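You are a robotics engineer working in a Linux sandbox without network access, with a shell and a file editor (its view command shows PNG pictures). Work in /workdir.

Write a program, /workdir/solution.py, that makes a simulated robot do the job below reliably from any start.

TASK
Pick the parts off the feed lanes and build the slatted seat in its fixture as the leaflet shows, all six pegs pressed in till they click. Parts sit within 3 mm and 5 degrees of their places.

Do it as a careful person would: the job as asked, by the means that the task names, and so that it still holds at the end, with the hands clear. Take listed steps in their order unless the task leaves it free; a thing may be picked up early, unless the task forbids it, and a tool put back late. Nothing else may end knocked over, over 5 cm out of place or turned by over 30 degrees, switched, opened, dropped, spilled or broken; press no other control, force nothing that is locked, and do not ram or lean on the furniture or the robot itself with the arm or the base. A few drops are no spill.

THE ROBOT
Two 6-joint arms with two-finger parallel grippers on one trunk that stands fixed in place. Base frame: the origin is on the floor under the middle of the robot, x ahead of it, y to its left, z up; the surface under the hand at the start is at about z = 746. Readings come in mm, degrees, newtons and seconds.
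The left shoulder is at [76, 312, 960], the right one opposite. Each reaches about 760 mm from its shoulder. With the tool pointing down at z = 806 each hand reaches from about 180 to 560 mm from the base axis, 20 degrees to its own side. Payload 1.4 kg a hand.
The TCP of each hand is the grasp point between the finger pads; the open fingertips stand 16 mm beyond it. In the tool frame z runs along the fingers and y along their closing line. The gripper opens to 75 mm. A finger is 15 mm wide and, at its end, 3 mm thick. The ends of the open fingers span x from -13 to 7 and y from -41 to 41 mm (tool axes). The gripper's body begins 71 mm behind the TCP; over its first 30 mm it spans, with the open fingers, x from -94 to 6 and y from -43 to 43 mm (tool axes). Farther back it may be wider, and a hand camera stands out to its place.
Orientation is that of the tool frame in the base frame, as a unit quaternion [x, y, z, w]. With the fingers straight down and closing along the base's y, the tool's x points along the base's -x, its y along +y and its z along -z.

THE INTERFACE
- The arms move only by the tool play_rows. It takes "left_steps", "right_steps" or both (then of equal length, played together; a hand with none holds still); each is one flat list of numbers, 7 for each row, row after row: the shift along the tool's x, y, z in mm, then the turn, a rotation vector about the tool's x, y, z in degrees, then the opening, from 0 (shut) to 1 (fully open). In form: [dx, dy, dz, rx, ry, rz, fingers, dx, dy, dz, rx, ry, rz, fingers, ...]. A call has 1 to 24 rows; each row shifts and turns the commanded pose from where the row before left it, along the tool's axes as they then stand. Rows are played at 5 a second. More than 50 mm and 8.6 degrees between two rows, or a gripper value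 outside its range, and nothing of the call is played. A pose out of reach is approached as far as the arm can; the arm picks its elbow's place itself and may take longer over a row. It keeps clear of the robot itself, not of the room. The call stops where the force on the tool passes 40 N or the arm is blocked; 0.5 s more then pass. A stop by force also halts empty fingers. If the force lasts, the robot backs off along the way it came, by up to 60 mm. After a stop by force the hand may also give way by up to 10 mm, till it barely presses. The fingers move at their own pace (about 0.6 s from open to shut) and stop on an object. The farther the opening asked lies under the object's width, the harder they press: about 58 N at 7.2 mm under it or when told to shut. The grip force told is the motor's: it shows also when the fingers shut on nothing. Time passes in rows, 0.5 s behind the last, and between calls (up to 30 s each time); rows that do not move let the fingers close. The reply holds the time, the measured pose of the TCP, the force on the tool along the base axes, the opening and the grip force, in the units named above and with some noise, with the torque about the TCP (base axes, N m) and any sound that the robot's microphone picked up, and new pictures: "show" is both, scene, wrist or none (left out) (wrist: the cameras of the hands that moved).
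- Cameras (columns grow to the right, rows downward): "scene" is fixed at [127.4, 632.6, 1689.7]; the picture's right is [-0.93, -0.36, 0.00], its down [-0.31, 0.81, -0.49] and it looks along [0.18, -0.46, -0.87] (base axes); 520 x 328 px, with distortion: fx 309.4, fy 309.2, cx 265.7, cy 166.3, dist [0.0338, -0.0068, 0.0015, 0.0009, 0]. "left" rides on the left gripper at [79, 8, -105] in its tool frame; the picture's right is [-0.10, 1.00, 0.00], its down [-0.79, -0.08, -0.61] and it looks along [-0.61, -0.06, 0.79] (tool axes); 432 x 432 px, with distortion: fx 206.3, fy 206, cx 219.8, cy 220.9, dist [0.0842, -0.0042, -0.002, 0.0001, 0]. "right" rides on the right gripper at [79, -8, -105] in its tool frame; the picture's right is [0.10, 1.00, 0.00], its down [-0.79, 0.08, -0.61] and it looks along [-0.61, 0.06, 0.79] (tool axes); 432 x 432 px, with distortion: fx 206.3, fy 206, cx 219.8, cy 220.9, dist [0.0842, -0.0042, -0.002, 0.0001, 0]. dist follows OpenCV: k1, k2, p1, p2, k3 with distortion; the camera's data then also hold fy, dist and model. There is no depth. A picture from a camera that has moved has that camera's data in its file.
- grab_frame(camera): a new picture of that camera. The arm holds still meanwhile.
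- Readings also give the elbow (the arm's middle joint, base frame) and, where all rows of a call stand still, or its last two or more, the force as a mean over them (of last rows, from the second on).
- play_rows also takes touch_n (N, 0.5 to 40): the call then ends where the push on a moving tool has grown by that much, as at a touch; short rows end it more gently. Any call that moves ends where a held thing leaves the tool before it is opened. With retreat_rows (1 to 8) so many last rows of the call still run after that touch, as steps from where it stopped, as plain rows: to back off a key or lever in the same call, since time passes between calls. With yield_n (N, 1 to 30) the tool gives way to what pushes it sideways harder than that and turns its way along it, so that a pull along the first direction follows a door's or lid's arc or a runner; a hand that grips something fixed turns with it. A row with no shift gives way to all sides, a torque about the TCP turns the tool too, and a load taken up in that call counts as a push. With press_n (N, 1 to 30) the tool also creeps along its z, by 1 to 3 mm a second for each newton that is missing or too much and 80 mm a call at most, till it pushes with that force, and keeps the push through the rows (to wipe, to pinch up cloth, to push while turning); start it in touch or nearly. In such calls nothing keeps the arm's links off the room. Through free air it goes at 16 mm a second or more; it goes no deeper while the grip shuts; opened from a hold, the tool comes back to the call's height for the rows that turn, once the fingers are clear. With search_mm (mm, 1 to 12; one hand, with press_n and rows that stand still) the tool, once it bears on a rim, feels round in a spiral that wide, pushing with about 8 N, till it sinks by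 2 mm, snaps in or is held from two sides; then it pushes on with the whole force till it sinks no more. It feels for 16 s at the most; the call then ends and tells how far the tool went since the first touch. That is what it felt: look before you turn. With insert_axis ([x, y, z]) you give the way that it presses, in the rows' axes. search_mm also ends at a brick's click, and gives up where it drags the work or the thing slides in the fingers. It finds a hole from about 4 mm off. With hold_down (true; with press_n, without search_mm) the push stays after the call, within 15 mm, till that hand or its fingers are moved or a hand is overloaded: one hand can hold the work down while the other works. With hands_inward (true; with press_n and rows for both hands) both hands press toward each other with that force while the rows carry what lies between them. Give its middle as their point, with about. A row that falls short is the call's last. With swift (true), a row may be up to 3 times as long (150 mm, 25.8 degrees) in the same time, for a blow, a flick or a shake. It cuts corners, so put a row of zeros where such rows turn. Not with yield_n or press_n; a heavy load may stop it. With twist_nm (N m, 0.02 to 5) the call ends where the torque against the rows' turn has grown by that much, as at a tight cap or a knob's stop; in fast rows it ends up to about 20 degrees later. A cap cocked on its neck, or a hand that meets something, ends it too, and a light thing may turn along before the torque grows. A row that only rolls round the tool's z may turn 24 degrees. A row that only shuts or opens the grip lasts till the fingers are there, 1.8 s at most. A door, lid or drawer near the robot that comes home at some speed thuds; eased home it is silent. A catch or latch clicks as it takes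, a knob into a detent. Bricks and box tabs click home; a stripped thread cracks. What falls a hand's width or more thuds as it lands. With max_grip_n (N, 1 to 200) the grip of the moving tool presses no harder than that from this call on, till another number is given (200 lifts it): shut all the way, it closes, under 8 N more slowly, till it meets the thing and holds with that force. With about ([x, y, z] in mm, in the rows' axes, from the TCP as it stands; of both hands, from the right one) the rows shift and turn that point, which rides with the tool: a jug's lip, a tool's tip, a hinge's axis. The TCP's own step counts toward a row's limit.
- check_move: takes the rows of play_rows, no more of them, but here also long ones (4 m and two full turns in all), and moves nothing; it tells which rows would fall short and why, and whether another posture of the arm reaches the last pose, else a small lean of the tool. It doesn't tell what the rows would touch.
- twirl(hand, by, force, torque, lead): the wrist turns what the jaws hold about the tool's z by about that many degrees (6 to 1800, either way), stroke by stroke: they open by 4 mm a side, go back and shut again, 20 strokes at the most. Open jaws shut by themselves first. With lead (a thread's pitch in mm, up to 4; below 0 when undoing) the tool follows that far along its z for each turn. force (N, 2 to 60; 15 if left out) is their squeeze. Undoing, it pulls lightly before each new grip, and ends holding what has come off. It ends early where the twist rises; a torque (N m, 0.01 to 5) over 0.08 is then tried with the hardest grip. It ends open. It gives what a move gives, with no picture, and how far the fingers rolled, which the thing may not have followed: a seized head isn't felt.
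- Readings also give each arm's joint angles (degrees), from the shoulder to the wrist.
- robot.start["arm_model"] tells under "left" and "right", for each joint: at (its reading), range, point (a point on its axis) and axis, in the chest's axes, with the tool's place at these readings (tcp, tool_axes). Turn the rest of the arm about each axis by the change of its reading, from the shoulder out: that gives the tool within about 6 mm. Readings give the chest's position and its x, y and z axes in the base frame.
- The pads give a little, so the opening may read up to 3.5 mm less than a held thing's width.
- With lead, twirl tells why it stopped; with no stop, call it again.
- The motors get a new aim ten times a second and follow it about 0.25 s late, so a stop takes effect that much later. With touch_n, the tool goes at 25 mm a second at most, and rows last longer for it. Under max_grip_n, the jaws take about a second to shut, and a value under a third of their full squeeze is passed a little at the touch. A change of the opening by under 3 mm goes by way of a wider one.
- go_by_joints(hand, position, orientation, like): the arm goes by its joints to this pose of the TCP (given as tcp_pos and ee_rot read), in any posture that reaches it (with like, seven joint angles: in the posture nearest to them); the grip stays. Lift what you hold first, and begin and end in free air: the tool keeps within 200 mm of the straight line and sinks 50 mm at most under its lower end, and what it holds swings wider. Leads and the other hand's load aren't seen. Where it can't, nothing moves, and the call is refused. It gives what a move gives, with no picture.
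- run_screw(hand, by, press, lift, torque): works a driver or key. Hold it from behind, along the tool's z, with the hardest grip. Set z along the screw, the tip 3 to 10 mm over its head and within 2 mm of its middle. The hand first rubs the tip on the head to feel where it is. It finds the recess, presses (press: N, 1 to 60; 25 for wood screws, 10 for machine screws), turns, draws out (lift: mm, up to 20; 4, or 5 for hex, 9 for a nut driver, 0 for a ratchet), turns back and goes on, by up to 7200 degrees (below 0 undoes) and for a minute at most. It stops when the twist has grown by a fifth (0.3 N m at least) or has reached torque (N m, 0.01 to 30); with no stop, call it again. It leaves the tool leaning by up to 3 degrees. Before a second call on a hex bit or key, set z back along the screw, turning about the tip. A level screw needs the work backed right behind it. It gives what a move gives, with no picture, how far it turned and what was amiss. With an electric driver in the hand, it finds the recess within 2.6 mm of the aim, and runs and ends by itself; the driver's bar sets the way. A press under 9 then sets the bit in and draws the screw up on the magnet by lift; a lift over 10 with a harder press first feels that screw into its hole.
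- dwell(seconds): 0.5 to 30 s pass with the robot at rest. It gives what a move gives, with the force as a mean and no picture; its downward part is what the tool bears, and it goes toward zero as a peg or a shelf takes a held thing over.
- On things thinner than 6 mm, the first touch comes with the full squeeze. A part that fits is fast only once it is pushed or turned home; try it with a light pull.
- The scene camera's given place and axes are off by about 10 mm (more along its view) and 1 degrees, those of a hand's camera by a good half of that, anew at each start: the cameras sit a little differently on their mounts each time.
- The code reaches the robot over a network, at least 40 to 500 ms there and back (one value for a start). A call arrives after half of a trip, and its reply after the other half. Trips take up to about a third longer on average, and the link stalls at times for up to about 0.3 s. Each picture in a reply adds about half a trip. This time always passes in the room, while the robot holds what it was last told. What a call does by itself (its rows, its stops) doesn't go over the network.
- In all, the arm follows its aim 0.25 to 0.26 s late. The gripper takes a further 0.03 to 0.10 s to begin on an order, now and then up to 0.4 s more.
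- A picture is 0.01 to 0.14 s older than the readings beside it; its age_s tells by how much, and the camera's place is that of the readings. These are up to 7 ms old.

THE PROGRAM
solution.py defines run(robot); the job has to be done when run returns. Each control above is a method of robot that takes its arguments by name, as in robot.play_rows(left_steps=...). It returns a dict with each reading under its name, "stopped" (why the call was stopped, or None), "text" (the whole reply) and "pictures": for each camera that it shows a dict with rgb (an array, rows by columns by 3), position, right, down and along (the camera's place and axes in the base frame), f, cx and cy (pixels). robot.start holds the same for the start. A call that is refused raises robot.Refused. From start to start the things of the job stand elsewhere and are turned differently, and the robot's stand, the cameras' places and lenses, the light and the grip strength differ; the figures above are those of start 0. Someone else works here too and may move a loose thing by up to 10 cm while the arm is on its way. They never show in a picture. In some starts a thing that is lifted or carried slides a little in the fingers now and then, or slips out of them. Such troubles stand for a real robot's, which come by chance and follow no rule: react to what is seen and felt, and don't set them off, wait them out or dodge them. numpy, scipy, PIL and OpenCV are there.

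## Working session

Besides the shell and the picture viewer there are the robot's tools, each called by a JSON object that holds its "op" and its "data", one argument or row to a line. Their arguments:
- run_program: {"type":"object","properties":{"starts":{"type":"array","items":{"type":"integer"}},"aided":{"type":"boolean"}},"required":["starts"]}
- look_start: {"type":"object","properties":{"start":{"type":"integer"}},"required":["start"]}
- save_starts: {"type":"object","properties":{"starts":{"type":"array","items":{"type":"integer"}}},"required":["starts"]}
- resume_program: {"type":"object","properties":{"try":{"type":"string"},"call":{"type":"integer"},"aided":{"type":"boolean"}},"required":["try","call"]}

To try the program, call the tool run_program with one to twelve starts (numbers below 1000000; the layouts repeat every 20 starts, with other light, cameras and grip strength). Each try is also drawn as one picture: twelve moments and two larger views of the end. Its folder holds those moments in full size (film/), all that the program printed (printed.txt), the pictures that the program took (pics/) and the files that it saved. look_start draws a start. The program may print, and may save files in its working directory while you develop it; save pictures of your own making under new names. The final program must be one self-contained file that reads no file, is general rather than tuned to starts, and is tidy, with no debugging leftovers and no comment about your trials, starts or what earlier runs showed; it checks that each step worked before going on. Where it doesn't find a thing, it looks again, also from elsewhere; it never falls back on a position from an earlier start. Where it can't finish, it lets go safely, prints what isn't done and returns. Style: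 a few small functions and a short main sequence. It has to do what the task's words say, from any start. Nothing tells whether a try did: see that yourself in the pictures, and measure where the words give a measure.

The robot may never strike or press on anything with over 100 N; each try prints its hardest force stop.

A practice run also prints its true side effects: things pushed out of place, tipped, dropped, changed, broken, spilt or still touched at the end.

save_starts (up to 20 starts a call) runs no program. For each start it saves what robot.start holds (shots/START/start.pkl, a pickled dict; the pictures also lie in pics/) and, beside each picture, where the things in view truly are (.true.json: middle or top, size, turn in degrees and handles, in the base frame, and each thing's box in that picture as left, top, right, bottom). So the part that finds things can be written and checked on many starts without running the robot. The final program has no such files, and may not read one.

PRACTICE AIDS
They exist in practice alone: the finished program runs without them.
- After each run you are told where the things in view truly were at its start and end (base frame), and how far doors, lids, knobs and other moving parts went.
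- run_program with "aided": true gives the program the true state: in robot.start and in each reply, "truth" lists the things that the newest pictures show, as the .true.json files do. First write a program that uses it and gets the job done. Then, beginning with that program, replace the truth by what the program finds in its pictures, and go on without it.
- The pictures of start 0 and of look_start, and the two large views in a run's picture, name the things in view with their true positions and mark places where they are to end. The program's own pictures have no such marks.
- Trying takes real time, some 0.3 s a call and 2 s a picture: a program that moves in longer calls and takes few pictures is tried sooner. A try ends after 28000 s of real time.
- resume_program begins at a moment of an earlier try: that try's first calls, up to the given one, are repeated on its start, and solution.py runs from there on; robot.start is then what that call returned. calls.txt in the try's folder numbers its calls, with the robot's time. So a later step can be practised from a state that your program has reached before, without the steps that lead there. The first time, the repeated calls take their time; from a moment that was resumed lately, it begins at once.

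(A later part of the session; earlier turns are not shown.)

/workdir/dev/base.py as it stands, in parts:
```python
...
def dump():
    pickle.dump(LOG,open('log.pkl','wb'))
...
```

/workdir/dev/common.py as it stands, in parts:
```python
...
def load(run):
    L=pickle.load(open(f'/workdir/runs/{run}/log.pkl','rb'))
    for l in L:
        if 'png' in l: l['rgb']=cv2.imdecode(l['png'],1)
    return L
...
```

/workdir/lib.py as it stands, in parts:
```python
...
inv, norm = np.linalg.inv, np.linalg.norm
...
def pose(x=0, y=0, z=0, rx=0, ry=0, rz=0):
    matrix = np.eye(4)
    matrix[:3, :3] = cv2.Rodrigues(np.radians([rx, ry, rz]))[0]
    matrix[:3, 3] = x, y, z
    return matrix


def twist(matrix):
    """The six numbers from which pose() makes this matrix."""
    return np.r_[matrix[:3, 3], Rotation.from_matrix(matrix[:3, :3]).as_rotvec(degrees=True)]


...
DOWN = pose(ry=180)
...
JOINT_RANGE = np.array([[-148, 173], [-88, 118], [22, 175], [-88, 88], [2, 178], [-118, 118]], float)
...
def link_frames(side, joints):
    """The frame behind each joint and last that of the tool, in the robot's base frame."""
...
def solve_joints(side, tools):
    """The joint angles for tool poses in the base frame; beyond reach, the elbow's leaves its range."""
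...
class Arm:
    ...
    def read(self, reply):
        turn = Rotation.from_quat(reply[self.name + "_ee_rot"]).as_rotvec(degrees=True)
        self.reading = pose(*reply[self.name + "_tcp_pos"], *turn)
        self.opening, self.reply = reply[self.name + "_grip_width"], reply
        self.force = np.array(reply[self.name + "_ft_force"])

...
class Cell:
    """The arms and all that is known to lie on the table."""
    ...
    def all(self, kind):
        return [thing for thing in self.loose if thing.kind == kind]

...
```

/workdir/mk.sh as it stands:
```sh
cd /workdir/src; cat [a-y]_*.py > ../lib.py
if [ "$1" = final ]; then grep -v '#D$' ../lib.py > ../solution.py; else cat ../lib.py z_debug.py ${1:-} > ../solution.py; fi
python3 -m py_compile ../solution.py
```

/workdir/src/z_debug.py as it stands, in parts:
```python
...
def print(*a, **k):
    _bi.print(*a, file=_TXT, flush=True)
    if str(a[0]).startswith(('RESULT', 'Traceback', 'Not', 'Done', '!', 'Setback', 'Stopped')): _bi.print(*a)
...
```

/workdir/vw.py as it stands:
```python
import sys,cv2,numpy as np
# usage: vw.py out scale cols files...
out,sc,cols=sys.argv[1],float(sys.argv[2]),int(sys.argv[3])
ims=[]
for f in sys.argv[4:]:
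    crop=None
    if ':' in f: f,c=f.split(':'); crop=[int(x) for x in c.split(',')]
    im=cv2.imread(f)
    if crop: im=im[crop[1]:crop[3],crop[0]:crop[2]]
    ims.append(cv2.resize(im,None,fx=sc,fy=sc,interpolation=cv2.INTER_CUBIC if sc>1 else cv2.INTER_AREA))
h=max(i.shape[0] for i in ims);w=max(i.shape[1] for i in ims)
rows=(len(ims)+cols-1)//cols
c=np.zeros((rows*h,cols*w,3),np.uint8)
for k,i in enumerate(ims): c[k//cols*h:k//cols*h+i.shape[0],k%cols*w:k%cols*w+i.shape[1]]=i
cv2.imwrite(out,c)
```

```bash
cd /workdir; grep -n "^part\|Setback\|checkpoint\|^placed\|  look.*innov" runs/028_start56/trace.txt | awk 'NR>25' | grep -v "look" | head -50 | cut -c1-150; echo; grep -B12 -A25 "Setback" runs/028_start55/trace.txt | head -45 | cut -c1-170
```

```text
37:== checkpoint 44 pale slat
99:placed pale slat [ 0.3  -0.14 -0.24 -0.14 -0.03 -0.1 ] 0.9191940957819318
100:== checkpoint 113 pale slat
116:Setback: the pale slat slipped out of the fingers.
117:== checkpoint 134 setback
120:part cross rail 0.85 [  -0.07 -331.02   37.63   45.17   -0.16   -0.1 ] 0.07 0.07
121:part side rail 0.78 [   0.01 -201.39   42.28   46.65    0.24    0.05] 0.06 0.06
122:part brown slat 0.75 [   0.04 -394.66   40.31   46.29   -0.16   -0.04] 0.16 0.17
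128:part cross rail 0.86 [ -0.07 407.47  37.19  45.69  -0.08  -0.04] 0.07 0.07
129:part brown slat 0.81 [ -0.18 343.63  40.54  45.8   -0.07   0.01] 0.16 0.17
130:part pale slat 0.75 [ -0.45 479.08  40.71  45.32   0.    -0.1 ] 0.04 0.04
131:part side rail 0.71 [ -0.2  267.53  40.52  45.3    0.35  -0.15] 0.07 0.08
132:part pale slat 0.46 [ -9.58 172.61  37.9   49.73   0.05   0.08] -0.07 0.02
143:== checkpoint 157 pale slat
148:Setback: a pale slat is no longer where it was seen.
149:== checkpoint 164 setback
152:part cross rail 0.86 [  -0.12 -330.82   37.31   45.16   -0.27   -0.05] 0.07 0.07
153:part side rail 0.79 [  -0.18 -201.19   41.34   47.01    0.47   -0.06] 0.06 0.06
154:part brown slat 0.76 [  -0.03 -394.44   39.6    46.09   -0.11   -0.05] 0.16 0.17
160:part cross rail 0.87 [ -0.05 407.42  37.13  45.76  -0.1   -0.  ] 0.07 0.07
161:part brown slat 0.81 [ -0.1  343.57  40.44  45.85  -0.08   0.03] 0.16 0.17
162:part pale slat 0.76 [ -0.4  478.99  40.61  45.32  -0.    -0.07] 0.04 0.04
163:part side rail 0.72 [ -0.11 267.48  40.41  45.26   0.34  -0.14] 0.07 0.08
164:part pale slat 0.44 [  9.96 172.74  38.05  49.76  -0.03   0.2 ] -0.07 0.01
175:== checkpoint 188 pale slat
180:Setback: a pale slat is no longer where it was seen.
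181:== checkpoint 194 setback
184:part cross rail 0.87 [  -0.06 -330.77   37.21   45.23   -0.25   -0.05] 0.07 0.07
185:part side rail 0.8 [  -0.02 -201.29   40.96   47.26    0.47   -0.11] 0.05 0.06
186:part brown slat 0.77 [  -0.05 -394.38   39.35   46.1    -0.1    -0.05] 0.15 0.17
192:part cross rail 0.87 [ -0.05 407.47  37.16  45.7   -0.04  -0.03] 0.07 0.07
193:part brown slat 0.81 [ -0.12 343.64  40.53  45.78  -0.1    0.03] 0.16 0.17
194:part pale slat 0.75 [ -0.42 479.02  40.8   45.    -0.07  -0.1 ] 0.04 0.04
195:part side rail 0.71 [ -0.19 267.55  40.38  45.23   0.38  -0.13] 0.07 0.08
196:part pale slat 0.45 [-10.14 172.55  37.6   49.54   0.08   0.05] -0.08 0.02
207:== checkpoint 218 pale slat
212:Setback: a pale slat is no longer where it was seen.
213:== checkpoint 224 setback
216:part cross rail 0.86 [  -0.24 -330.91   37.49   45.18   -0.2    -0.06] 0.07 0.07
217:part brown slat 0.77 [  -0.15 -394.44   39.53   46.03   -0.15   -0.01] 0.15 0.16
218:part side rail 0.77 [  -0.06 -201.29   41.32   47.01    0.52   -0.09] 0.06 0.06
224:part cross rail 0.87 [  0.01 407.51  36.94  45.68  -0.1   -0.01] 0.07 0.07
225:part brown slat 0.79 [ -0.13 343.61  40.48  45.79  -0.1    0.03] 0.16 0.17
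226:part pale slat 0.77 [ -0.38 479.13  40.51  45.52  -0.02  -0.05] 0.04 0.04
227:part side rail 0.71 [ -0.18 267.51  40.44  45.18   0.34  -0.13] 0.07 0.08
228:part pale slat 0.45 [-11.54 172.39  37.63  49.78   0.05   0.07] -0.08 0.02
239:== checkpoint 248 pale slat
244:Setback: a pale slat is no longer where it was seen.
245:== checkpoint 254 setback
248:part cross rail 0.87 [  -0.09 -330.8    37.45   45.12   -0.17   -0.03] 0.07 0.07

down [ 0.01  5.11  3.61  7.96 -1.04  0.01] [-1.8 -0.5  1.1]
slid [ 1.96  1.61  3.82  9.82 -1.26 -0.28] [ 1.8 -1.  -0.8]
wiggled [ 1.53  1.24 -1.12  0.44 -0.05 -0.29] [ 1.7 -2.2  5.2]
  look58 left t=425.7 rt=813 cpu=38 c=282 innov [-0.7 -0.1  1.   0.3 -0.2 -0. ] fi0.77/23 pa1.00/18 pa0.86/91 pa0.75/84 br0.81/48 le0.94/95 pe0.80/20 br*0.84/63
relaxed [ 1.14 -0.65 -1.34  0.52  0.33 -0.3 ] [ 4.6 -3.5 -0.2]
  look59 left t=430.2 rt=820 cpu=38 c=286 innov [0.5 0.4 0.1 0.  0.2 0.1] fi0.82/126 st0.98/65 pa0.64/158 pa0.64/188 pa0.60/90 br0.86/125 br0.91/150 le0.94/95 pe0.95/91
placed brown slat [ 1.17 -0.54 -2.46  0.23 -0.29  0.01] 0.9054242812245372
== checkpoint 286 side rail
plan 18.0 right [  0. -90.   0.] [-38.   0.  16.   0. 180.   0.]; 18.0 left [ 0. 90.  0.] [-38.   0.  16.   0. 180.   0.];
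ease [0. 0. 8. 0. 0. 0.] 5.0
    settled 2 [ 1.05  0.45 -1.11 -0.03 -0.05 -0.04]
  look60 right t=440.3 rt=832 cpu=39 c=292 innov [ 2.3 -0.1  0.1 -0.1  0.3  0.3] fi0.81/163 st0.92/57 pa0.88/180 pa0.86/227 pa0.88/142 br0.89/137 br0.76/153 cr0.99/50 si0
Setback: a side rail is no longer where it was seen.
== checkpoint 292 setback
  look61 right t=446.9 rt=839 cpu=39 c=296 innov [ 0.   0.9 -0.3 -0.2 -0.2  0.1] fi0.67/265 st0.96/101 pa0.99/110 pa0.88/234 pa0.87/199 br0.93/124 br0.86/209
  look62 right t=448.7 rt=842 cpu=39 c=298 innov [ 0.8  0.9  0.2 -0.2  0.3  0.1] fi0.54/302 st0.95/115 pa0.89/77 pa0.83/166 pa0.83/225 br0.95/86 br0.82/198
part cross rail 0.9 [  -0.   -330.8    37.3    45.48   -0.14   -0.07] 0.07 0.07
part side rail 0.84 [  -0.08 -201.14   40.95   46.08    0.38   -0.07] 0.07 0.07
  moved [ 1.63 -0.16  1.44 -0.08  0.22  0.13]
  look63 right t=455.3 rt=852 cpu=42 c=301 innov [-0.1  0.5 -1.1 -0.5  0.   0.3] fi0.55/32 st0.94/108 pa0.89/13 cr1.00/28 si0.93/69
  look64 right t=460.6 rt=857 cpu=42 c=303 innov [ 1.1 -1.1 -2.   0.4  0.1 -0.1] st1.00/21 cr0.93/105 si0.75/64
  look65 right t=465.4 rt=863 cpu=42 c=305 innov [-0.9  1.1  0.1 -0.6  0.2  0.2] fi1.00/36 st0.98/131 pa0.97/29 si0.81/12
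  look66 left t=473.3 rt=873 cpu=43 c=308 innov [ 1.3  0.5 -0.2  0.   0.  -0.2] fi0.77/162 st0.91/80 pa0.83/67 pa0.89/122 pa0.87/120 br0.91/67 br0.86/129
  look67 left t=475.4 rt=876 cpu=43 c=310 innov [-1.1  0.2 -0.3 -0.1 -0.4 -0.1] fi0.91/159 st0.96/44 pa1.00/21 pa0.91/84 br0.75/49
part side rail 0.82 [ -0.32 266.56  40.38  45.99   0.24   0.08] 0.07 0.07
part cross rail 0.8 [ -0.4  406.4   37.58  44.63  -0.     0.11] 0.08 0.07
  look68 left t=481.9 rt=886 cpu=46 c=312 innov [ 0.7  0.6 -0.3 -0.2  0.1 -0.1] fi0.31/28 st0.94/107 pa1.00/11 si0.84/53 cr0.83/6
  moved [-0.05 -2.06 -1.79  0.5  -0.06  0.07]
  look69 left t=487.2 rt=895 cpu=46 c=315 innov [ 0.7 -0.6 -0.8  0.3  0.2  0.2] st1.00/18 si0.75/74
  look70 left t=492.2 rt=901 cpu=46 c=317 innov [ 1.8  0.2  0.7 -0.2  0.2  0.1] fi0.98/31 st0.90/126 pa0.97/32
leaflet [284.76 -40.6   -6.59   0.68   2.72  -0.15] 0.7983870967741935
peg 0.79 [ 239.55 -185.08   29.35    1.06   -1.89   -0.  ]
peg 0.76 [ 229.84 -293.34   29.28    0.03    0.03   -0.  ]
peg 0.69 [192.   -44.68  29.48   1.33  -2.81  -0.  ]
peg 0.68 [192.11 131.53  29.37   0.28  -1.93  -0.  ]
peg 0.67 [ 202.94 -175.77   29.28   -0.73   -1.51   -0.  ]
peg 0.64 [251.63  70.01  29.48  -0.02  -0.03  -0.  ]
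== checkpoint 317 side rail
--
hover [-3.63  4.31 26.36  6.93 -0.13  0.07] [-3.   3.5 10.   7.   0.   0. ]
down [-2.5   6.1  19.71  7.6  -0.3  -0.05] [-0.2  0.4 -0.5]
slid [-2.66 -1.87 19.33  8.45 -0.47 -0.13] [ 0.7 -0.3 -3. ]
down [-2.04 -1.48 14.25  1.24 -2.59  0.23] [-3.3  0.6 -0.1]
slid [ 8.79  0.58 16.02  1.65 -2.68  0.33] [-4.3  2.3 -1.6]
wiggled [ 7.04  2.52 12.89  1.1  -2.01  0.62] [-3.6  0.9  5.2]
```

```bash
cd /workdir; python3 - <<'E'
import pickle
import numpy as np
for s in (56,55,47,59,51,48,40,53,44,52,57,58):
    L=pickle.load(open(f'runs/028_start{s}/log.pkl','rb'))
    seen=set()
    print('==',s)
    for e in L:
        for t in e['truth'] or []:
            if 'peg' in t['name'] or 'leaf' in t['name']: continue
            c=t['centre']
            if abs(c[1]-50)>150 and c[2]<815 and (t['yaw']!=0 or t['tilt']!=45):
                k=(t['name'],*c,t['yaw'],t['tilt'])
                if k not in seen: seen.add(k); print(e['n'],e['call'],k)
E
python3 vw.py v/a.png 0.5 3 runs/028_start55/look060.jpg runs/028_start56/look037.jpg runs/028_start56/look040.jpg runs/028_start56/look041.jpg runs/028_start47/look092.jpg runs/028_start47/look093.jpg; ls runs/028_start56/film
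```

```text
== 56
35 138 ('pale seat slat', 311.0, 274.0, 801.0, 9.0, 24)
== 55
== 47
87 446 ('flat cross rail', 483.0, 250.0, 781.0, 78.0, 169)
== 59
== 51
== 48
== 40
== 53
== 44
== 52
== 57
== 58
00_0s.png
01_59s.png
02_114s.png
03_180s.png
04_282s.png
05_454s.png
06_716s.png
07_892s.png
08_1119s.png
09_1384s.png
10_1717s.png
11_2094s.png
```

View /workdir/v/a.png

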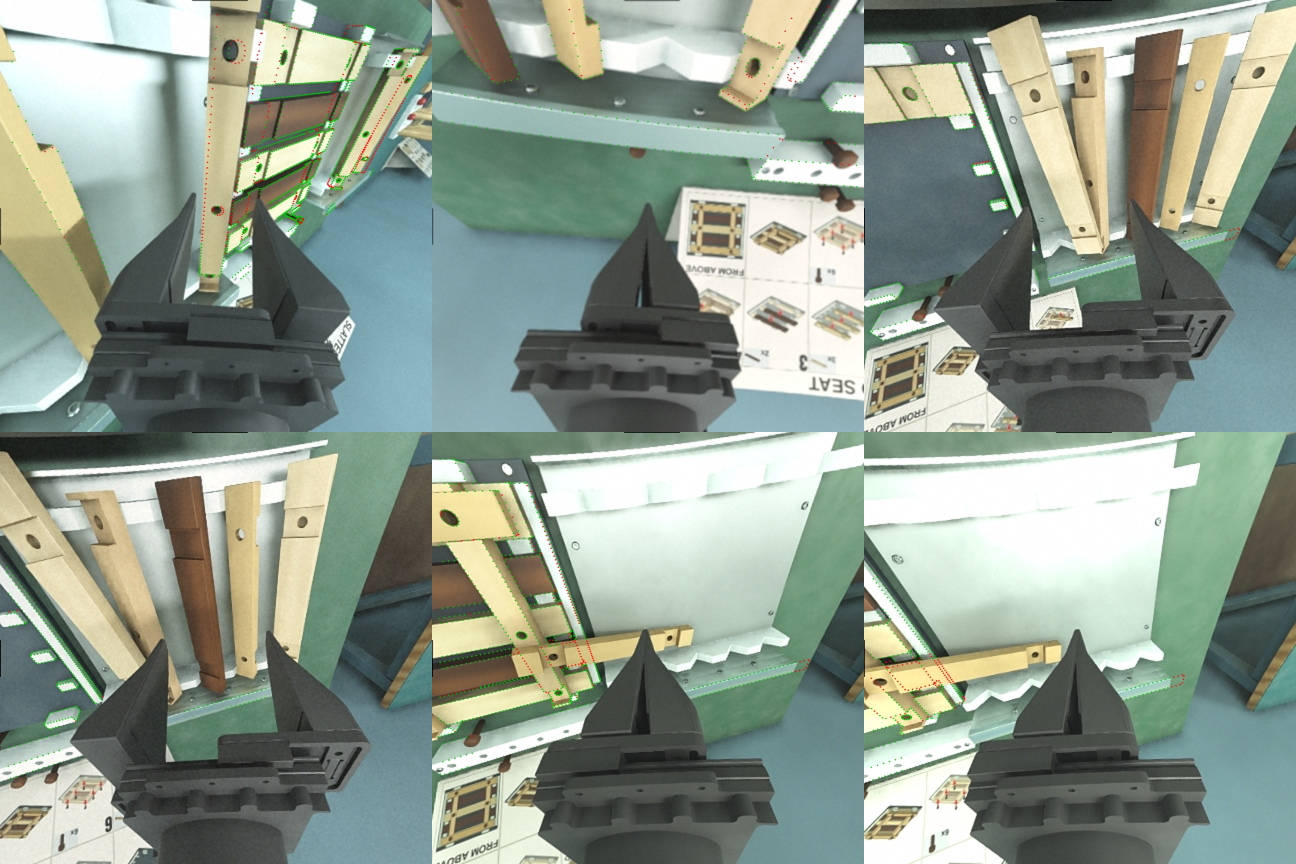

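```bash
cd /workdir; python3 - <<'E'
import pickle
import numpy as np
for s in (56,55,47,59,51,48,40,53,44,52,57,58):
    L=pickle.load(open(f'runs/028_start{s}/log.pkl','rb'))
    seen=[]
    out=[]
    for e in L:
        for t in e['truth'] or []:
            if 'peg' not in t['name']: continue
            c=np.array(t['centre'])
            if c[2]<775 and all(np.linalg.norm(c-o)>3 for o in seen):
                seen.append(c)
                if e['n']>22: out.append((e['n'],e['call'],c.tolist(),t['tilt']))
    print(s,out)
E
grep -v "settled\|  look\|^part\|^peg 0\|^leaflet" runs/028_start40/trace.txt | awk '/checkpoint 620/{f=1} f' | cut -c1-250
```

```text
56 []
55 []
47 []
59 []
51 []
48 [(33, 98, [508.0, 100.0, 762.0], 0)]
40 [(134, 704, [508.0, -72.0, 762.0], 0)]
53 [(23, 82, [555.0, -75.0, 762.0], 0)]
44 []
52 []
57 []
58 []
== checkpoint 620 peg
plan [0.51 0.17 0.11 0.19] right [ 225.3  -228.67   28.66   -2.01   -1.37    0.01] [-116.  -90.] 280 [0. 0. 0. 9. 0.]
peg at [ 225.28 -228.38   28.3    -1.99   -0.87   -0.  ] 0.6552092297638715
peg at [ 225.79 -228.35   28.1    -2.23   -0.03   -0.02] 0.758925919325135
opening 16.4
in hand [-0.13 -0.17  2.08  0.34  0.17 -0.07] 0.6679403949616634
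! refound peg [ 1.49 -2.77 -4.82  1.13  0.77  0.  ] 0.5530277401894451 0.6078200414277446
hover 0.16521792918883207 [-0.36  0.18 40.65 -0.26  0.21 -0.05] [  -2.58    0.81   15.27 -114.53 -136.31   -0.15]
== checkpoint 657 over hole
  [call 658 t=1072.0] the right tool went since the first touch: [-0.3, 0.1, -0.1]
felt [ 1.59  1.02 27.25  0.8  -1.31 -0.17] [ 0.5 -1.4  8.7] False
! peg not in [ 1.94  0.32 27.96  1.29 -1.35 -0.24]
hover 0.05938504747603183 [ 0.8   0.49 41.65 -0.12 -0.19  0.19] [  -2.02    0.54   14.33 -114.9  -136.78    0.84]
== checkpoint 669 over hole
  [call 670 t=1102.0] the right tool went since the first touch: [-0.2, 0.1, -0.1]
felt [ 0.45  2.7  28.16  0.76 -0.98  0.1 ] [ 0.2 -1.8  8.8] False
! peg not in [ 0.8   0.65 28.82  0.9  -1.16 -0.24]
hover 0.05939004195327494 [ 0.02  0.16 41.01  0.21  0.14  0.02] [  -1.6     0.38   13.7  -115.29 -137.25    0.93]
== checkpoint 682 over hole
  [call 683 t=1132.5] the right tool went since the first touch: [-0.2, 0.1, -0.1]
felt [ 0.37  1.21 28.53  0.98 -1.03 -0.08] [-0.7 -0.6  8.1] False
! peg not in [ 0.67  0.05 29.32  1.17 -1.04 -0.35]
Setback: a peg does not go into its hole.
== checkpoint 685 setback
put down 0.15410528350404618 [ 178. -125.   30.    0.    0.   30.]
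! stock [0, 0, 0, 0, -1]
== checkpoint 745 peg
plan [0.65 0.66 0.32 0.32] left [211.07 325.55  29.56   1.14  -0.17  -0.  ] [116.  90.] 20 [10.  0.  0.  9.  0.]
peg at [211.35 326.9   29.22   0.56  -0.5   -0.01] 0.7347037218449775
peg at [210.97 326.72  28.85   0.44  -0.56  -0.01] 0.602180527383367
opening 16.4
in hand [-0.97 -0.01 -1.19  1.14 -2.56 -0.15] 0.7152542183213253
! refound peg [-3.16 -1.08  3.08  0.71 -2.25 -0.06] 0.5580829657683455 0.6086731075257922
hover 0.998136172114883 [ 0.43 -0.97 39.96 -0.33 -0.1   0.03] [   1.19   -0.02    4.9    30.37 -172.4    -3.16]
== checkpoint 779 over hole
  [call 780 t=1366.7] the left tool went since the first touch: [0.7, 1.4, -7.8] | stopped in row 2 (left hand): it sank and bears again, or is held from two sides; the commanded pose is now the measured one
felt [-1.94 -0.24 17.01  0.   -1.61  0.14] [-0.2  0.3 -1.2] False
press 0.3912019669955779 1 260 5
peg at [115.98  90.2   61.29  -0.01  -0.01   0.  ] 0.6151863135692525
peg at [116.    90.12  61.23  -0.03  -0.03   0.  ] 0.5759460547504026
opening 16.4
  [call 797 t=1388.1] heard: snap | stopped in row 15 (left hand): the force on the tool changed by as much as was asked; the commanded pose now lies on the row's line, as far along as the tool got
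pressed [-0.32  0.21  0.72 -0.06 -0.48  0.51] [ 0.4  0.4 -0.1] True
peg seen [ 0.   -0.07  0.1  -0.01  0.    0.  ] 0.6705380147271813
== checkpoint 801 peg
plan [0.5  0.17 0.18] right [ 177.16 -122.89   28.85    0.52   -1.45   -0.01] [-116.  -90.] 350 [10.  0.  0.  9.  0.]
peg at [ 177.23 -122.6    28.4    -0.55   -2.78   -0.03] 0.5966837908503807
peg at [ 177.68 -122.55   27.78   -0.01   -2.91   -0.02] 0.6313907486305538
opening 16.4
in hand [-0.69  0.29 -0.51  0.03 -0.96 -0.1 ] 0.6739895518797104
hover 0.9611865357232369 [-0.72  0.43 40.79 -0.17  0.04  0.07] [  -1.19    0.16    8.83  -14.98 -170.08    1.63]
== checkpoint 829 over hole
  [call 830 t=1459.5] the right tool went since the first touch: [-0.1, 0.1, -0.1]
felt [-0.3   2.43 31.16  1.16 -1.71 -0.5 ] [-1.  -1.3  9.4] False
! peg not in [ 0.24  2.26 32.2   1.11 -1.67 -0.61]
hover 0.8169181935265837 [-1.03  0.02 42.29 -0.23  0.05 -0.31] [  -1.22    0.21    8.71  -14.97 -169.81    1.53]
== checkpoint 845 over hole
  [call 846 t=1487.4] the right tool went since the first touch: [2.9, 0.3, -19.7] | stopped in row 2 (right hand): it sank and bears again, or is held from two sides; the commanded pose is now the measured one
felt [ 1.91 -0.51 12.39  1.74 -1.53  0.01] [-0.6 -0.6 -0.9] False
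press 0.45228785222959106 0 30 5
peg at [-115.43  -90.12   59.22    0.01    0.01   -0.  ] 0.5000528820729772
peg at [-115.31  -90.25   59.48    0.03   -0.01   -0.  ] 0.46524522461222484
opening 16.4
  [call 861 t=1505.2] heard: snap | stopped in row 10 (right hand): the force on the tool changed by as much as was asked; the commanded pose now lies on the row's line, as far along as the tool got
pressed [ 0.14 -0.5  -0.44  0.08  0.24  0.12] [0.2 1.6 1.2] True
peg seen [ 0.15 -0.25 -0.78  0.01  0.01 -0.  ] 0.522001864743037
== checkpoint 865 peg
plan [0.5  0.17] right [ 213.   -195.97   25.8    -2.07   -2.14   -0.  ] [  0. -90.] 350 [10.  0.  0.  9.  0.]
peg at [ 213.41 -188.62   25.92   -0.14   -1.97    0.03] 0.5920869322931178
peg at [ 213.53 -188.5    26.3    -0.04   -1.95    0.03] 0.6187132571209207
opening 16.4
in hand [ 0.15  0.4   0.51  0.83 -0.4  -0.18] 0.7014993295074536
hover 0.5013417995651718 [-0.47 -0.25 40.79 -0.12  0.15 -0.12] [   0.18    0.18    9.12  -14.95 -169.94    0.85]
== checkpoint 899 over hole
  [call 900 t=1559.1] the right tool went since the first touch: [-0.1, 0.0, -7.6] | stopped in row 2 (right hand): it sank and bears again, or is held from two sides; the commanded pose is now the measured one
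felt [ 2.66  0.49  9.47 -0.07 -0.95  0.03] [ 0.2 -0.4 -0.1] False
! refound peg [ -9.04   1.19   7.7   -2.23 -14.61  -0.02] 0.3215850967551682 0.38029699384281057
press 0.3590684905712819 0 20 5
peg at [  0.15 -89.85  58.62  -0.01  -0.01  -0.  ] 0.542803970223325
peg at [  0.19 -89.85  57.82  -0.03  -0.04  -0.  ] 0.4900497512437811
opening 16.4
  [call 917 t=1579.9] heard: snap | stopped in row 13 (right hand): the force on the tool changed by as much as was asked; the commanded pose now lies on the row's line, as far along as the tool got
pressed [-0.78  0.01 -0.98  0.22 -0.11  0.01] [-1.7 -1.2 -0.8] True
peg seen [ 0.01 -0.12 -1.6   0.01 -0.01 -0.  ] 0.5642078660559154
== checkpoint 921 peg
plan [0.5] right [ 264.38 -222.56   28.56   -0.78   -2.14   -0.01] [116. -90.] 10 [20.  0.  0.  9.  0.]
peg at [ 264.59 -223.59   27.98    0.48   -2.5     0.01] 0.6885451692445641
peg at [ 265.59 -223.12   27.73    0.68   -2.71    0.02] 0.7515808491418248
opening 16.4
in hand [ 0.42 -0.54 -0.43 -2.24 -1.32  0.76] 0.6781684027777778
hover 1.2232911002627065 [ 0.22  0.49 41.37  0.41  0.09  0.11] [  -0.14   -0.03    8.64   14.37 -160.17    0.06]
== checkpoint 953 over hole
  [call 954 t=1630.0] the right tool went since the first touch: [0.0, -0.4, -6.1] | stopped in row 2 (right hand): it sank and bears again, or is held from two sides; the commanded pose is now the measured one
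felt [ 2.63  0.17 14.22  0.39 -0.9  -0.23] [-0.6  0.5 -0.1] False
press 0.5821295589325098 0 100 10
peg at [115.9  -89.67  60.93   0.01   0.01   0.  ] 0.607591442374051
peg at [115.81 -89.62  60.91   0.02  -0.01  -0.  ] 0.6502210955666528
opening 16.4
  [call 974 t=1654.4] stopped in row 17 (right hand): the force on the tool changed by as much as was asked; the commanded pose now lies on the row's line, as far along as the tool got
pressed [ 0.25 -0.27  2.58  0.31 -0.8  -0.89] [0.7 1.8 1.3] False
peg seen [-0.28 -0.04  2.09 -0.   -0.    0.  ] 0.6671606472739442
! no click
press 1.1458945084485879 0 100 5
peg at [115.66 -89.79  47.82   0.01   0.01   0.  ] 0.6666686994038997
peg at [115.51 -89.76  47.86   0.02  -0.     0.  ] 0.6627993840806182
opening 16.4
  [call 993 t=1677.6] heard: snap | stopped in row 19 (right hand): the force on the tool changed by as much as was asked; the commanded pose now lies on the row's line, as far along as the tool got
pressed [ 0.14 -1.4  -0.77 -0.16 -1.04 -0.46] [ 0.2 -0.6  1.1] True
peg seen [-0.09 -0.07 -1.2  -0.    0.02  0.  ] 0.5958762886597938
Done: the seat is built and all pegs are home.
```

```bash
cd /workdir; python3 - <<'E'
import pickle
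import numpy as np
for s,calls in ((40,(659,671,684,831,781,847)),(51,(538,554))):
    L=pickle.load(open(f'runs/028_start{s}/log.pkl','rb'))
    for e in L:
        if any(abs(e['call']-c)<=1 for c in calls):
            print(s,e['n'],e['call'],[(t['centre'],t['tilt'],t['foot_top_z']) for t in e['truth'] if 'peg' in t['name'] and t['centre'][2]>782], [(t['centre'],t['tilt'],t['yaw']) for t in e['truth'] if 'rail' in t['name']])
E
grep -v "settled\|  look\|^part\|^peg 0\|^leaflet" runs/028_start48/trace.txt | awk '/checkpoint 657/{f=1} f' | cut -c1-230 | head -36;  grep -v "settled\|  look\|^part\|^peg 0\|^leaflet" runs/028_start48/trace.txt | awk '/checkpoint 841/{f=1} f' | cut -c1-230 | head -30
```

```text
40 126 659 [([211.0, -36.0, 813.0], 3, [790.0, 836.0])] [([330.0, 140.0, 777.0], 0, 0.0), ([330.0, -40.0, 777.0], 0, 0.0), ([446.0, 50.0, 782.0], 0, -90.0), ([214.0, 50.0, 781.0], 0, 90.0)]
40 129 671 [([210.0, -38.0, 813.0], 2, [791.0, 836.0])] [([330.0, 140.0, 777.0], 0, 0.0), ([330.0, -40.0, 777.0], 0, 0.0), ([446.0, 50.0, 782.0], 0, -90.0), ([214.0, 51.0, 781.0], 0, 90.0)]
40 132 684 [([211.0, -38.0, 813.0], 2, [791.0, 836.0])] [([330.0, 140.0, 777.0], 0, 0.0), ([330.0, -40.0, 777.0], 0, 0.0), ([446.0, 50.0, 782.0], 0, -90.0), ([214.0, 51.0, 781.0], 0, 90.0)]
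40 159 781 [([446.0, 139.0, 794.0], 3, [771.0, 818.0])] [([330.0, 140.0, 777.0], 0, 0.0), ([330.0, -40.0, 777.0], 0, 0.0), ([446.0, 50.0, 782.0], 0, -90.0), ([214.0, 50.0, 782.0], 0, 90.0)]
40 168 831 [([212.0, -37.0, 813.0], 2, [790.0, 836.0])] [([330.0, 140.0, 777.0], 0, 0.0), ([330.0, -40.0, 777.0], 0, 0.0), ([446.0, 50.0, 782.0], 0, -90.0), ([214.0, 51.0, 781.0], 0, 90.0)]
40 171 847 [([215.0, -40.0, 794.0], 3, [771.0, 817.0])] [([330.0, 140.0, 777.0], 0, 0.0), ([330.0, -40.0, 777.0], 0, 0.0), ([446.0, 50.0, 781.0], 0, -90.0), ([214.0, 50.0, 782.0], 0, 90.0)]
51 105 538 [([316.0, -40.0, 813.0], 3, [790.0, 836.0])] [([430.0, 140.0, 777.0], 0, 0.0), ([430.0, -40.0, 777.0], 0, 0.0), ([546.0, 49.0, 782.0], 0, -90.0), ([314.0, 51.0, 781.0], 0, 90.0)]
51 108 554 [([313.0, -40.0, 794.0], 3, [771.0, 817.0])] [([430.0, 140.0, 777.0], 0, 0.0), ([430.0, -40.0, 777.0], 0, 0.0), ([546.0, 49.0, 781.0], 0, -90.0), ([314.0, 50.0, 782.0], 0, 90.0)]
== checkpoint 657 over hole
  [call 658 t=1230.4] right hand out of reach, approached as far as the arm can: row 2 (row 2: the arm would meet the robot's body; short by 0.0 mm and 0.0 degrees) | the right tool went since the first touch: [0.2, 0.1, -2.6]
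felt [ 0.31 -0.52 16.5  -0.08 -0.23 -0.33] [-0.6 -0.1  3.4] False
press 0.3792509107272324 0 160 5
peg at [-116.04  -89.89   64.19    0.09   -0.01    0.  ] 0.5040717736369911
peg at [-116.09  -90.08   64.44    0.11   -0.01    0.  ] 0.5448059360730593
opening 16.5
  [call 677 t=1252.4] right hand out of reach, approached as far as the arm can: row 3 (row 3: the arm would meet the robot's body; short by 4.0 mm and 0.0 degrees)
pressed [ 0.1  -0.22 16.86  0.2  -0.14 -0.12] [0.4 0.5 4.4] False
peg seen [-0.03 -0.21 16.64  0.01  0.    0.  ] 0.1791044776119403
! no click
press 0.4202173659816162 0 160 0
peg at [-115.97  -89.98   62.39    0.04   -0.01    0.  ] 0.2648505423532334
peg at [-116.01  -90.3    62.01    0.05   -0.      0.  ] 0.3017451084082496
  [call 691 t=1268.6] right hand out of reach, approached as far as the arm can: row 1 (row 1: the arm would meet the robot's body; short by 5.0 mm and 0.0 degrees)
opening 16.5
  [call 693 t=1271.2] right hand out of reach, approached as far as the arm can: row 1 (row 1: the arm would meet the robot's body; short by 4.0 mm and 0.0 degrees)
pressed [-0.05 -0.56 15.91  0.05 -0.    0.  ] [-0.3 -1.6  1.8] False
peg seen [ 0.01 -0.22 15.29  0.01 -0.01  0.  ] 0.20707152603373608
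! no click
press 0.49107175769464817 0 160 0
peg at [-115.98  -89.92   61.5     0.03   -0.01    0.  ] 0.1757224476277221
peg at [-115.99  -90.17   61.08    0.09   -0.02    0.  ] 0.15306781485468246
  [call 705 t=1285.3] right hand out of reach, approached as far as the arm can: row 1 (row 1: the arm would meet the robot's body; short by 5.0 mm and 0.0 degrees)
opening 16.5
  [call 707 t=1288.1] right hand out of reach, approached as far as the arm can: row 2 (row 2: the arm would meet the robot's body; short by 6.0 mm and 0.0 degrees)
pressed [-0.14 -0.43 15.08  0.09 -0.02  0.  ] [ 0.  -0.3  2.1] False
peg seen [-0.02 -0.21 15.    0.   -0.    0.  ] 0.20707152603373608
! no click
Setback: a peg does not click.
== checkpoint 711 setback
press 3.7372646662856974 1 20 0
peg at [-116.03  -90.29   58.65   -0.      0.01   -0.  ] 0.46980734984620365
peg at [-115.97  -90.69   59.06    0.01    0.01   -0.  ] 0.5320956917081618
opening 16.5
  [call 749 t=1386.7] heard: snap | stopped in row 13 (left hand): the force on the tool changed by as much as was asked; the commanded pose now lies on the row's line, as far along as the tool got
== checkpoint 841 over hole
  [call 842 t=1542.3] right hand out of reach, approached as far as the arm can: row 2 (row 2: the arm would meet the robot's body; short by 0.0 mm and 0.0 degrees) | the right tool went since the first touch: [0.5, 1.9, -18.9]
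felt [ 0.63 -1.   14.93 -0.84 -1.28 -0.15] [-0.6 -1.2  9.5] False
press 0.42360673637894236 0 130 10
  moved [ 2.35  1.19  0.95 -0.05  0.17  0.21]
peg at [-116.04   89.84   61.29    0.02   -0.01    0.  ] 0.5458977781511454
peg at [-116.24   89.67   61.37    0.06   -0.05    0.  ] 0.6054492433194831
opening 16.5
  [call 860 t=1563.7] right hand out of reach, approached as far as the arm can: row 5 (row 5: the arm would meet the robot's body; short by 5.0 mm and 0.0 degrees)
pressed [-0.29 -0.73 14.42  0.26 -0.14 -0.12] [0.9 2.7 8.4] False
peg seen [-0.31 -0.33 14.74  0.01 -0.01  0.  ] 0.5124318606335532
! no click
press 0.371211358918934 0 130 5
peg at [-116.02   89.82   60.03    0.01   -0.01    0.  ] 0.374106949556181
peg at [-116.26   89.55   60.21    0.01    0.01    0.  ] 0.621356431121111
opening 16.5
  [call 880 t=1586.9] right hand out of reach, approached as far as the arm can: row 3 (row 3: the arm would meet the robot's body; short by 6.0 mm and 0.0 degrees)
pressed [-0.3  -0.62 13.79 -0.09 -0.2  -0.01] [1.5 2.3 3.7] False
peg seen [-0.26 -0.3  14.22  0.01 -0.    0.  ] 0.2787805992116526
! no click
press 0.4414604312599591 0 130 5
peg at [-116.05   89.84   59.96    0.01   -0.      0.  ] 0.41031608573284256
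peg at [-116.27   89.56   59.91    0.03   -0.      0.  ] 0.5370066485087378
opening 16.5
  [call 897 t=1607.2] right hand out of reach, approached as far as the arm can: row 3 (row 3: the arm would meet the robot's body; short by 5.0 mm and 0.0 degrees)
pressed [-0.35 -0.38 13.71  0.03 -0.01  0.05] [-0.3  1.6  4.5] False
peg seen [-0.2  -0.23 14.14  0.01 -0.01  0.  ] 0.3127336705520123
! no click
Setback: a peg does not click.
== checkpoint 901 setback
```

```bash
cd /workdir; ls runs/028_start44/film; python3 vw.py v/a.png 1 2 runs/028_start44/film/03_*.png runs/028_start44/film/04_*.png; python3 - <<'E'
import pickle,sys,re
sys.path.insert(0,'/workdir')
from lib import *
np.set_printoptions(suppress=True,linewidth=200,precision=0)
import glob
for s in (40,44,48,56,57,58):
    L=pickle.load(open(f'runs/028_start{s}/log.pkl','rb'))
    T=open(f'runs/028_start{s}/trace.txt').read()
    calls=[(int(c),a) for c,a in re.findall(r'\[call (\d+) t=[^\]]*\][^\n]*?(left|right) hand out of reach[^\n]*body',T)]
    done=set()
    for c,a in calls:
        e=min((e for e in L if e['arm']==a and e['call']>=c),key=lambda e:e['call'])
        if e['n'] in done: continue
        done.add(e['n'])
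        side=1 if a=='left' else -1
        F=link_frames(side,e['joints'])
        print(s,c,e['call'],a,'j',e['joints'],'elbow',F[2][:3,3],'wrist',F[3][:3,3],F[4][:3,3],'tcp',F[-1][:3,3],'x',(F[-1][:3,0]*100),'z',F[-1][:3,2]*100)
E
```

```text
00_0s.png
01_55s.png
02_110s.png
03_182s.png
04_285s.png
05_460s.png
06_756s.png
07_945s.png
08_1172s.png
09_1443s.png
10_1791s.png
11_2111s.png
40 73 79 right j [ 65.  35. 105.  35.  89. -22.] elbow [ 131. -145. 1177.] wrist [ 216.   39. 1026.] [218.  45. 953.] tcp [219.  16. 783.] x [  -4. -100.   -9.] z [   2.    9. -100.]
40 89 95 right j [ 65.  37. 102.  41.  86. -23.] elbow [ 136. -137. 1170.] wrist [ 223.   49. 1024.] [223.  49. 950.] tcp [213.   9. 783.] x [  -3. -100.   -3.] z [  -5.    3. -100.]
40 466 472 right j [ 67.  40.  94.  50.  90. -22.] elbow [ 136. -126. 1162.] wrist [ 222.   73. 1033.] [219.  68. 959.] tcp [212.  11. 797.] x [  -3. -100.    8.] z [  -3.   -8. -100.]
44 92 98 right j [ 68.  38. 102.  38.  93. -23.] elbow [ 129. -130. 1168.] wrist [ 206.   58. 1019.] [207.  61. 945.] tcp [217.  20. 778.] x [   2. -100.   -2.] z [   6.    2. -100.]
44 110 116 right j [ 67.  38. 104.  38.  90. -25.] elbow [ 132. -134. 1169.] wrist [ 212.   50. 1016.] [213.  51. 943.] tcp [213.  10. 775.] x [   2. -100.   -2.] z [  -0.    2. -100.]
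44 127 133 right j [ 66.  39. 101.  39.  87. -25.] elbow [ 135. -129. 1164.] wrist [ 216.   58. 1015.] [217.  59. 941.] tcp [212.  20. 773.] x [   2. -100.   -3.] z [  -3.    3. -100.]
44 134 138 right j [ 65.  34.  98.  46.  86. -26.] elbow [ 129. -149. 1180.] wrist [ 221.   54. 1062.] [222.  56. 988.] tcp [215.  22. 819.] x [   2. -100.   -6.] z [  -5.    6. -100.]
44 266 272 right j [ 65.  35. 102.  40.  87. -27.] elbow [ 133. -146. 1177.] wrist [ 223.   44. 1039.] [224.  47. 965.] tcp [220.  14. 796.] x [   2. -100.   -6.] z [  -3.    6. -100.]
44 294 301 right j [ 64.  35. 102.  40.  86. -27.] elbow [ 134. -146. 1176.] wrist [ 226.   44. 1037.] [228.  48. 964.] tcp [221.  18. 794.] x [   2. -100.   -9.] z [  -5.    8. -100.]
44 325 332 right j [ 64.  35. 103.  40.  84. -28.] elbow [ 136. -146. 1176.] wrist [ 228.   41. 1035.] [230.  44. 961.] tcp [218.  13. 792.] x [   2. -100.   -8.] z [ -7.   8. -99.]
44 358 364 right j [ 64.  35. 104.  37.  85. -27.] elbow [ 134. -148. 1178.] wrist [ 225.   39. 1033.] [227.  43. 960.] tcp [219.  16. 790.] x [  2. -99. -10.] z [ -5.  10. -99.]
48 658 659 right j [ 60.  17. 124.  42.  81. -97.] elbow [ 107. -217. 1213.] wrist [ 207.  -41. 1062.] [205. -44. 989.] tcp [218. -53. 817.] x [ 91. -38. -17.] z [-16.   4. -99.]
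48 677 681 right j [ 64.  12. 119.  52.  86. -94.] elbow [  93. -233. 1218.] wrist [ 192.  -32. 1103.] [ 190.  -36. 1029.] tcp [218. -56. 861.] x [ 92. -37.  -7.] z [  -8.   -2. -100.]
48 691 697 right j [ 66.  11. 119.  53.  91. -92.] elbow [  89. -235. 1219.] wrist [ 180.  -28. 1108.] [ 179.  -31. 1034.] tcp [220. -56. 869.] x [ 93. -37.   2.] z [   0.   -5. -100.]
48 705 711 right j [ 66.  12. 119.  52.  91. -92.] elbow [  89. -233. 1219.] wrist [ 180.  -27. 1105.] [ 178.  -30. 1032.] tcp [218. -56. 866.] x [ 93. -37.   2.] z [  -0.   -5. -100.]
48 842 843 right j [ 68.  46.  78.  49.  74. -58.] elbow [ 137. -107. 1145.] wrist [ 226.  114. 1061.] [230. 123. 988.] tcp [219. 127. 816.] x [ 57. -76. -31.] z [-21.  22. -95.]
48 860 864 right j [ 71.  49.  65.  64.  82. -56.] elbow [ 130.  -93. 1134.] wrist [ 210.  142. 1091.] [ 211.  145. 1018.] tcp [219. 123. 847.] x [ 60. -79. -13.] z [-11.   8. -99.]
48 880 884 right j [ 73.  52.  57.  72.  87. -55.] elbow [ 126.  -81. 1122.] wrist [ 198.  159. 1100.] [ 198.  159. 1026.] tcp [217. 125. 858.] x [ 61. -79.  -4.] z [  -5.    1. -100.]
48 897 901 right j [ 73.  52.  57.  71.  87. -55.] elbow [ 128.  -82. 1122.] wrist [ 202.  158. 1096.] [ 202.  157. 1022.] tcp [221. 124. 855.] x [ 61. -79.  -4.] z [  -5.    1. -100.]
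56 69 75 right j [ 67.  39. 101.  39.  91. -25.] elbow [ 132. -130. 1166.] wrist [ 211.   57. 1017.] [212.  58. 943.] tcp [217.  14. 777.] x [   4. -100.   -0.] z [   2.    0. -100.]
56 76 78 right j [ 66.  34.  99.  47.  88. -26.] elbow [ 128. -148. 1180.] wrist [ 218.   54. 1059.] [218.  54. 985.] tcp [216.  14. 818.] x [   4. -100.   -2.] z [  -3.    2. -100.]
57 70 76 right j [ 67.  39. 101.  40.  90. -22.] elbow [ 132. -130. 1167.] wrist [ 212.   59. 1020.] [212.  59. 946.] tcp [212.  15. 779.] x [  -2. -100.   -0.] z [   0.    0. -100.]
57 77 82 right j [ 66.  35.  96.  50.  87. -23.] elbow [ 130. -143. 1176.] wrist [ 222.   62. 1062.] [222.  61. 988.] tcp [212.  18. 822.] x [  -2. -100.   -1.] z [  -5.    1. -100.]
58 390 396 right j [ 66.  35. 102.  42.  89. -24.] elbow [ 129. -143. 1176.] wrist [ 213.   51. 1039.] [214.  53. 965.] tcp [214.  13. 797.] x [   1. -100.   -3.] z [  -0.    3. -100.]
58 408 414 right j [ 66.  33. 104.  40.  89. -25.] elbow [ 127. -152. 1182.] wrist [ 214.   42. 1047.] [216.  46. 973.] tcp [217.  12. 804.] x [   1. -100.   -6.] z [   1.    6. -100.]
58 426 432 right j [ 66.  32. 107.  36.  88. -25.] elbow [ 126. -155. 1184.] wrist [ 211.   33. 1040.] [214.  40. 966.] tcp [214.  13. 796.] x [  2. -99. -10.] z [  0.  10. -99.]
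58 445 451 right j [ 66.  33. 106.  37.  90. -23.] elbow [ 126. -151. 1182.] wrist [ 210.   39. 1040.] [212.  45. 966.] tcp [217.  13. 797.] x [  -1. -100.   -8.] z [   3.    8. -100.]
58 551 557 left j [ 62.  19. 123.  39.  96. -29.] elbow [ 110.  208. 1210.] wrist [ 204.   32. 1055.] [203.  33. 981.] tcp [220.  86. 818.] x [  1. 100.   6.] z [ 10.   6. -99.]
58 567 573 left j [ 61.  20. 122.  41.  95. -30.] elbow [ 114.  204. 1208.] wrist [ 211.   30. 1054.] [210.  33. 981.] tcp [217.  91. 818.] x [  1. 100.   8.] z [   5.    8. -100.]
58 589 595 left j [ 61.  24. 116.  47.  95. -30.] elbow [ 122.  188. 1201.] wrist [ 220.   11. 1050.] [215.  20. 977.] tcp [219.  89. 819.] x [ 2. 99. 16.] z [  2.  16. -99.]
58 614 620 left j [ 62.  26. 116.  48.  99. -27.] elbow [ 122.  181. 1198.] wrist [ 215.    4. 1044.] [210.  15. 972.] tcp [221.  93. 819.] x [ 0. 98. 21.] z [  7.  21. -98.]
```

View /workdir/v/a.png

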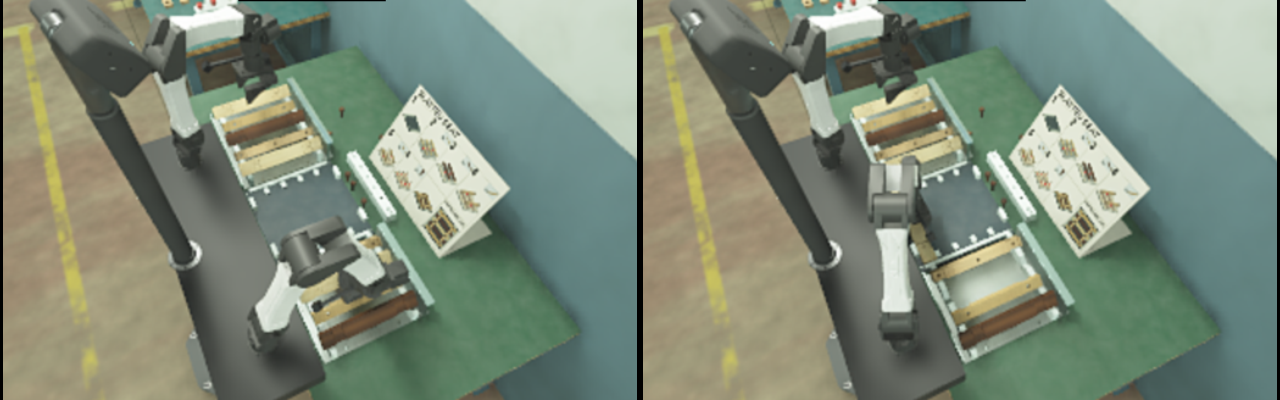

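```bash
cd /workdir; cat > src/x_body.txt <<'E'


def _main(robot):
    cell = Cell(robot)
    rng = np.random.default_rng(int(abs(robot.start['left_tcp_pos'][0] * 10)))
    out = []
    for arm in cell.arms:
        n = 0
        while n < 130:
            y, z = rng.uniform(-200, 250), rng.uniform(745, 900) if n % 2 else rng.uniform(745, 800)
            if n % 3 == 0:
                R = pose(rz=90 * rng.choice([-1, 1])) @ DOWN @ pose(ry=rng.uniform(-25, 25)) @ pose(rx=rng.uniform(-10, 10))
            else:
                R = pose(rz=rng.uniform(-180, 180)) @ DOWN @ pose(ry=rng.uniform(-45, 25)) @ pose(rx=rng.uniform(-20, 20))
            a, b = pose(360, y, z) @ R, pose(120, y, z) @ R
            sl = lambda t: np.minimum(solve_joints(arm.side, t) - JOINT_RANGE[:, 0], JOINT_RANGE[:, 1] - solve_joints(arm.side, t)).min()
            if min(sl(pose(x, y, z) @ R) for x in (360, 300, 240, 190)) < 3: continue
            n += 1
            g = float(rng.choice([0.25, 0.55, 1.0]))
            path = [arm.reading, a] + [pose(x, y, z) @ R for x in range(320, 100, -10)]
            rows = [float(v) for p, q in zip(path, path[1:]) for v in (*twist(inv(p) @ q), g)]
            try:
                r = robot._r.check_move(**{arm.name + '_steps': rows})
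                out.append((arm.name, y, z, R, g, r['text']))
            except robot.Refused as e:
                out.append((arm.name, y, z, R, g, 'REFUSED ' + str(e)))
    _pk.dump(out, open('body.pkl', 'wb'))
    print('RESULT', out[0][-1][:600])
E
sh mk.sh x_body.txt
```

```text
(no output)
```

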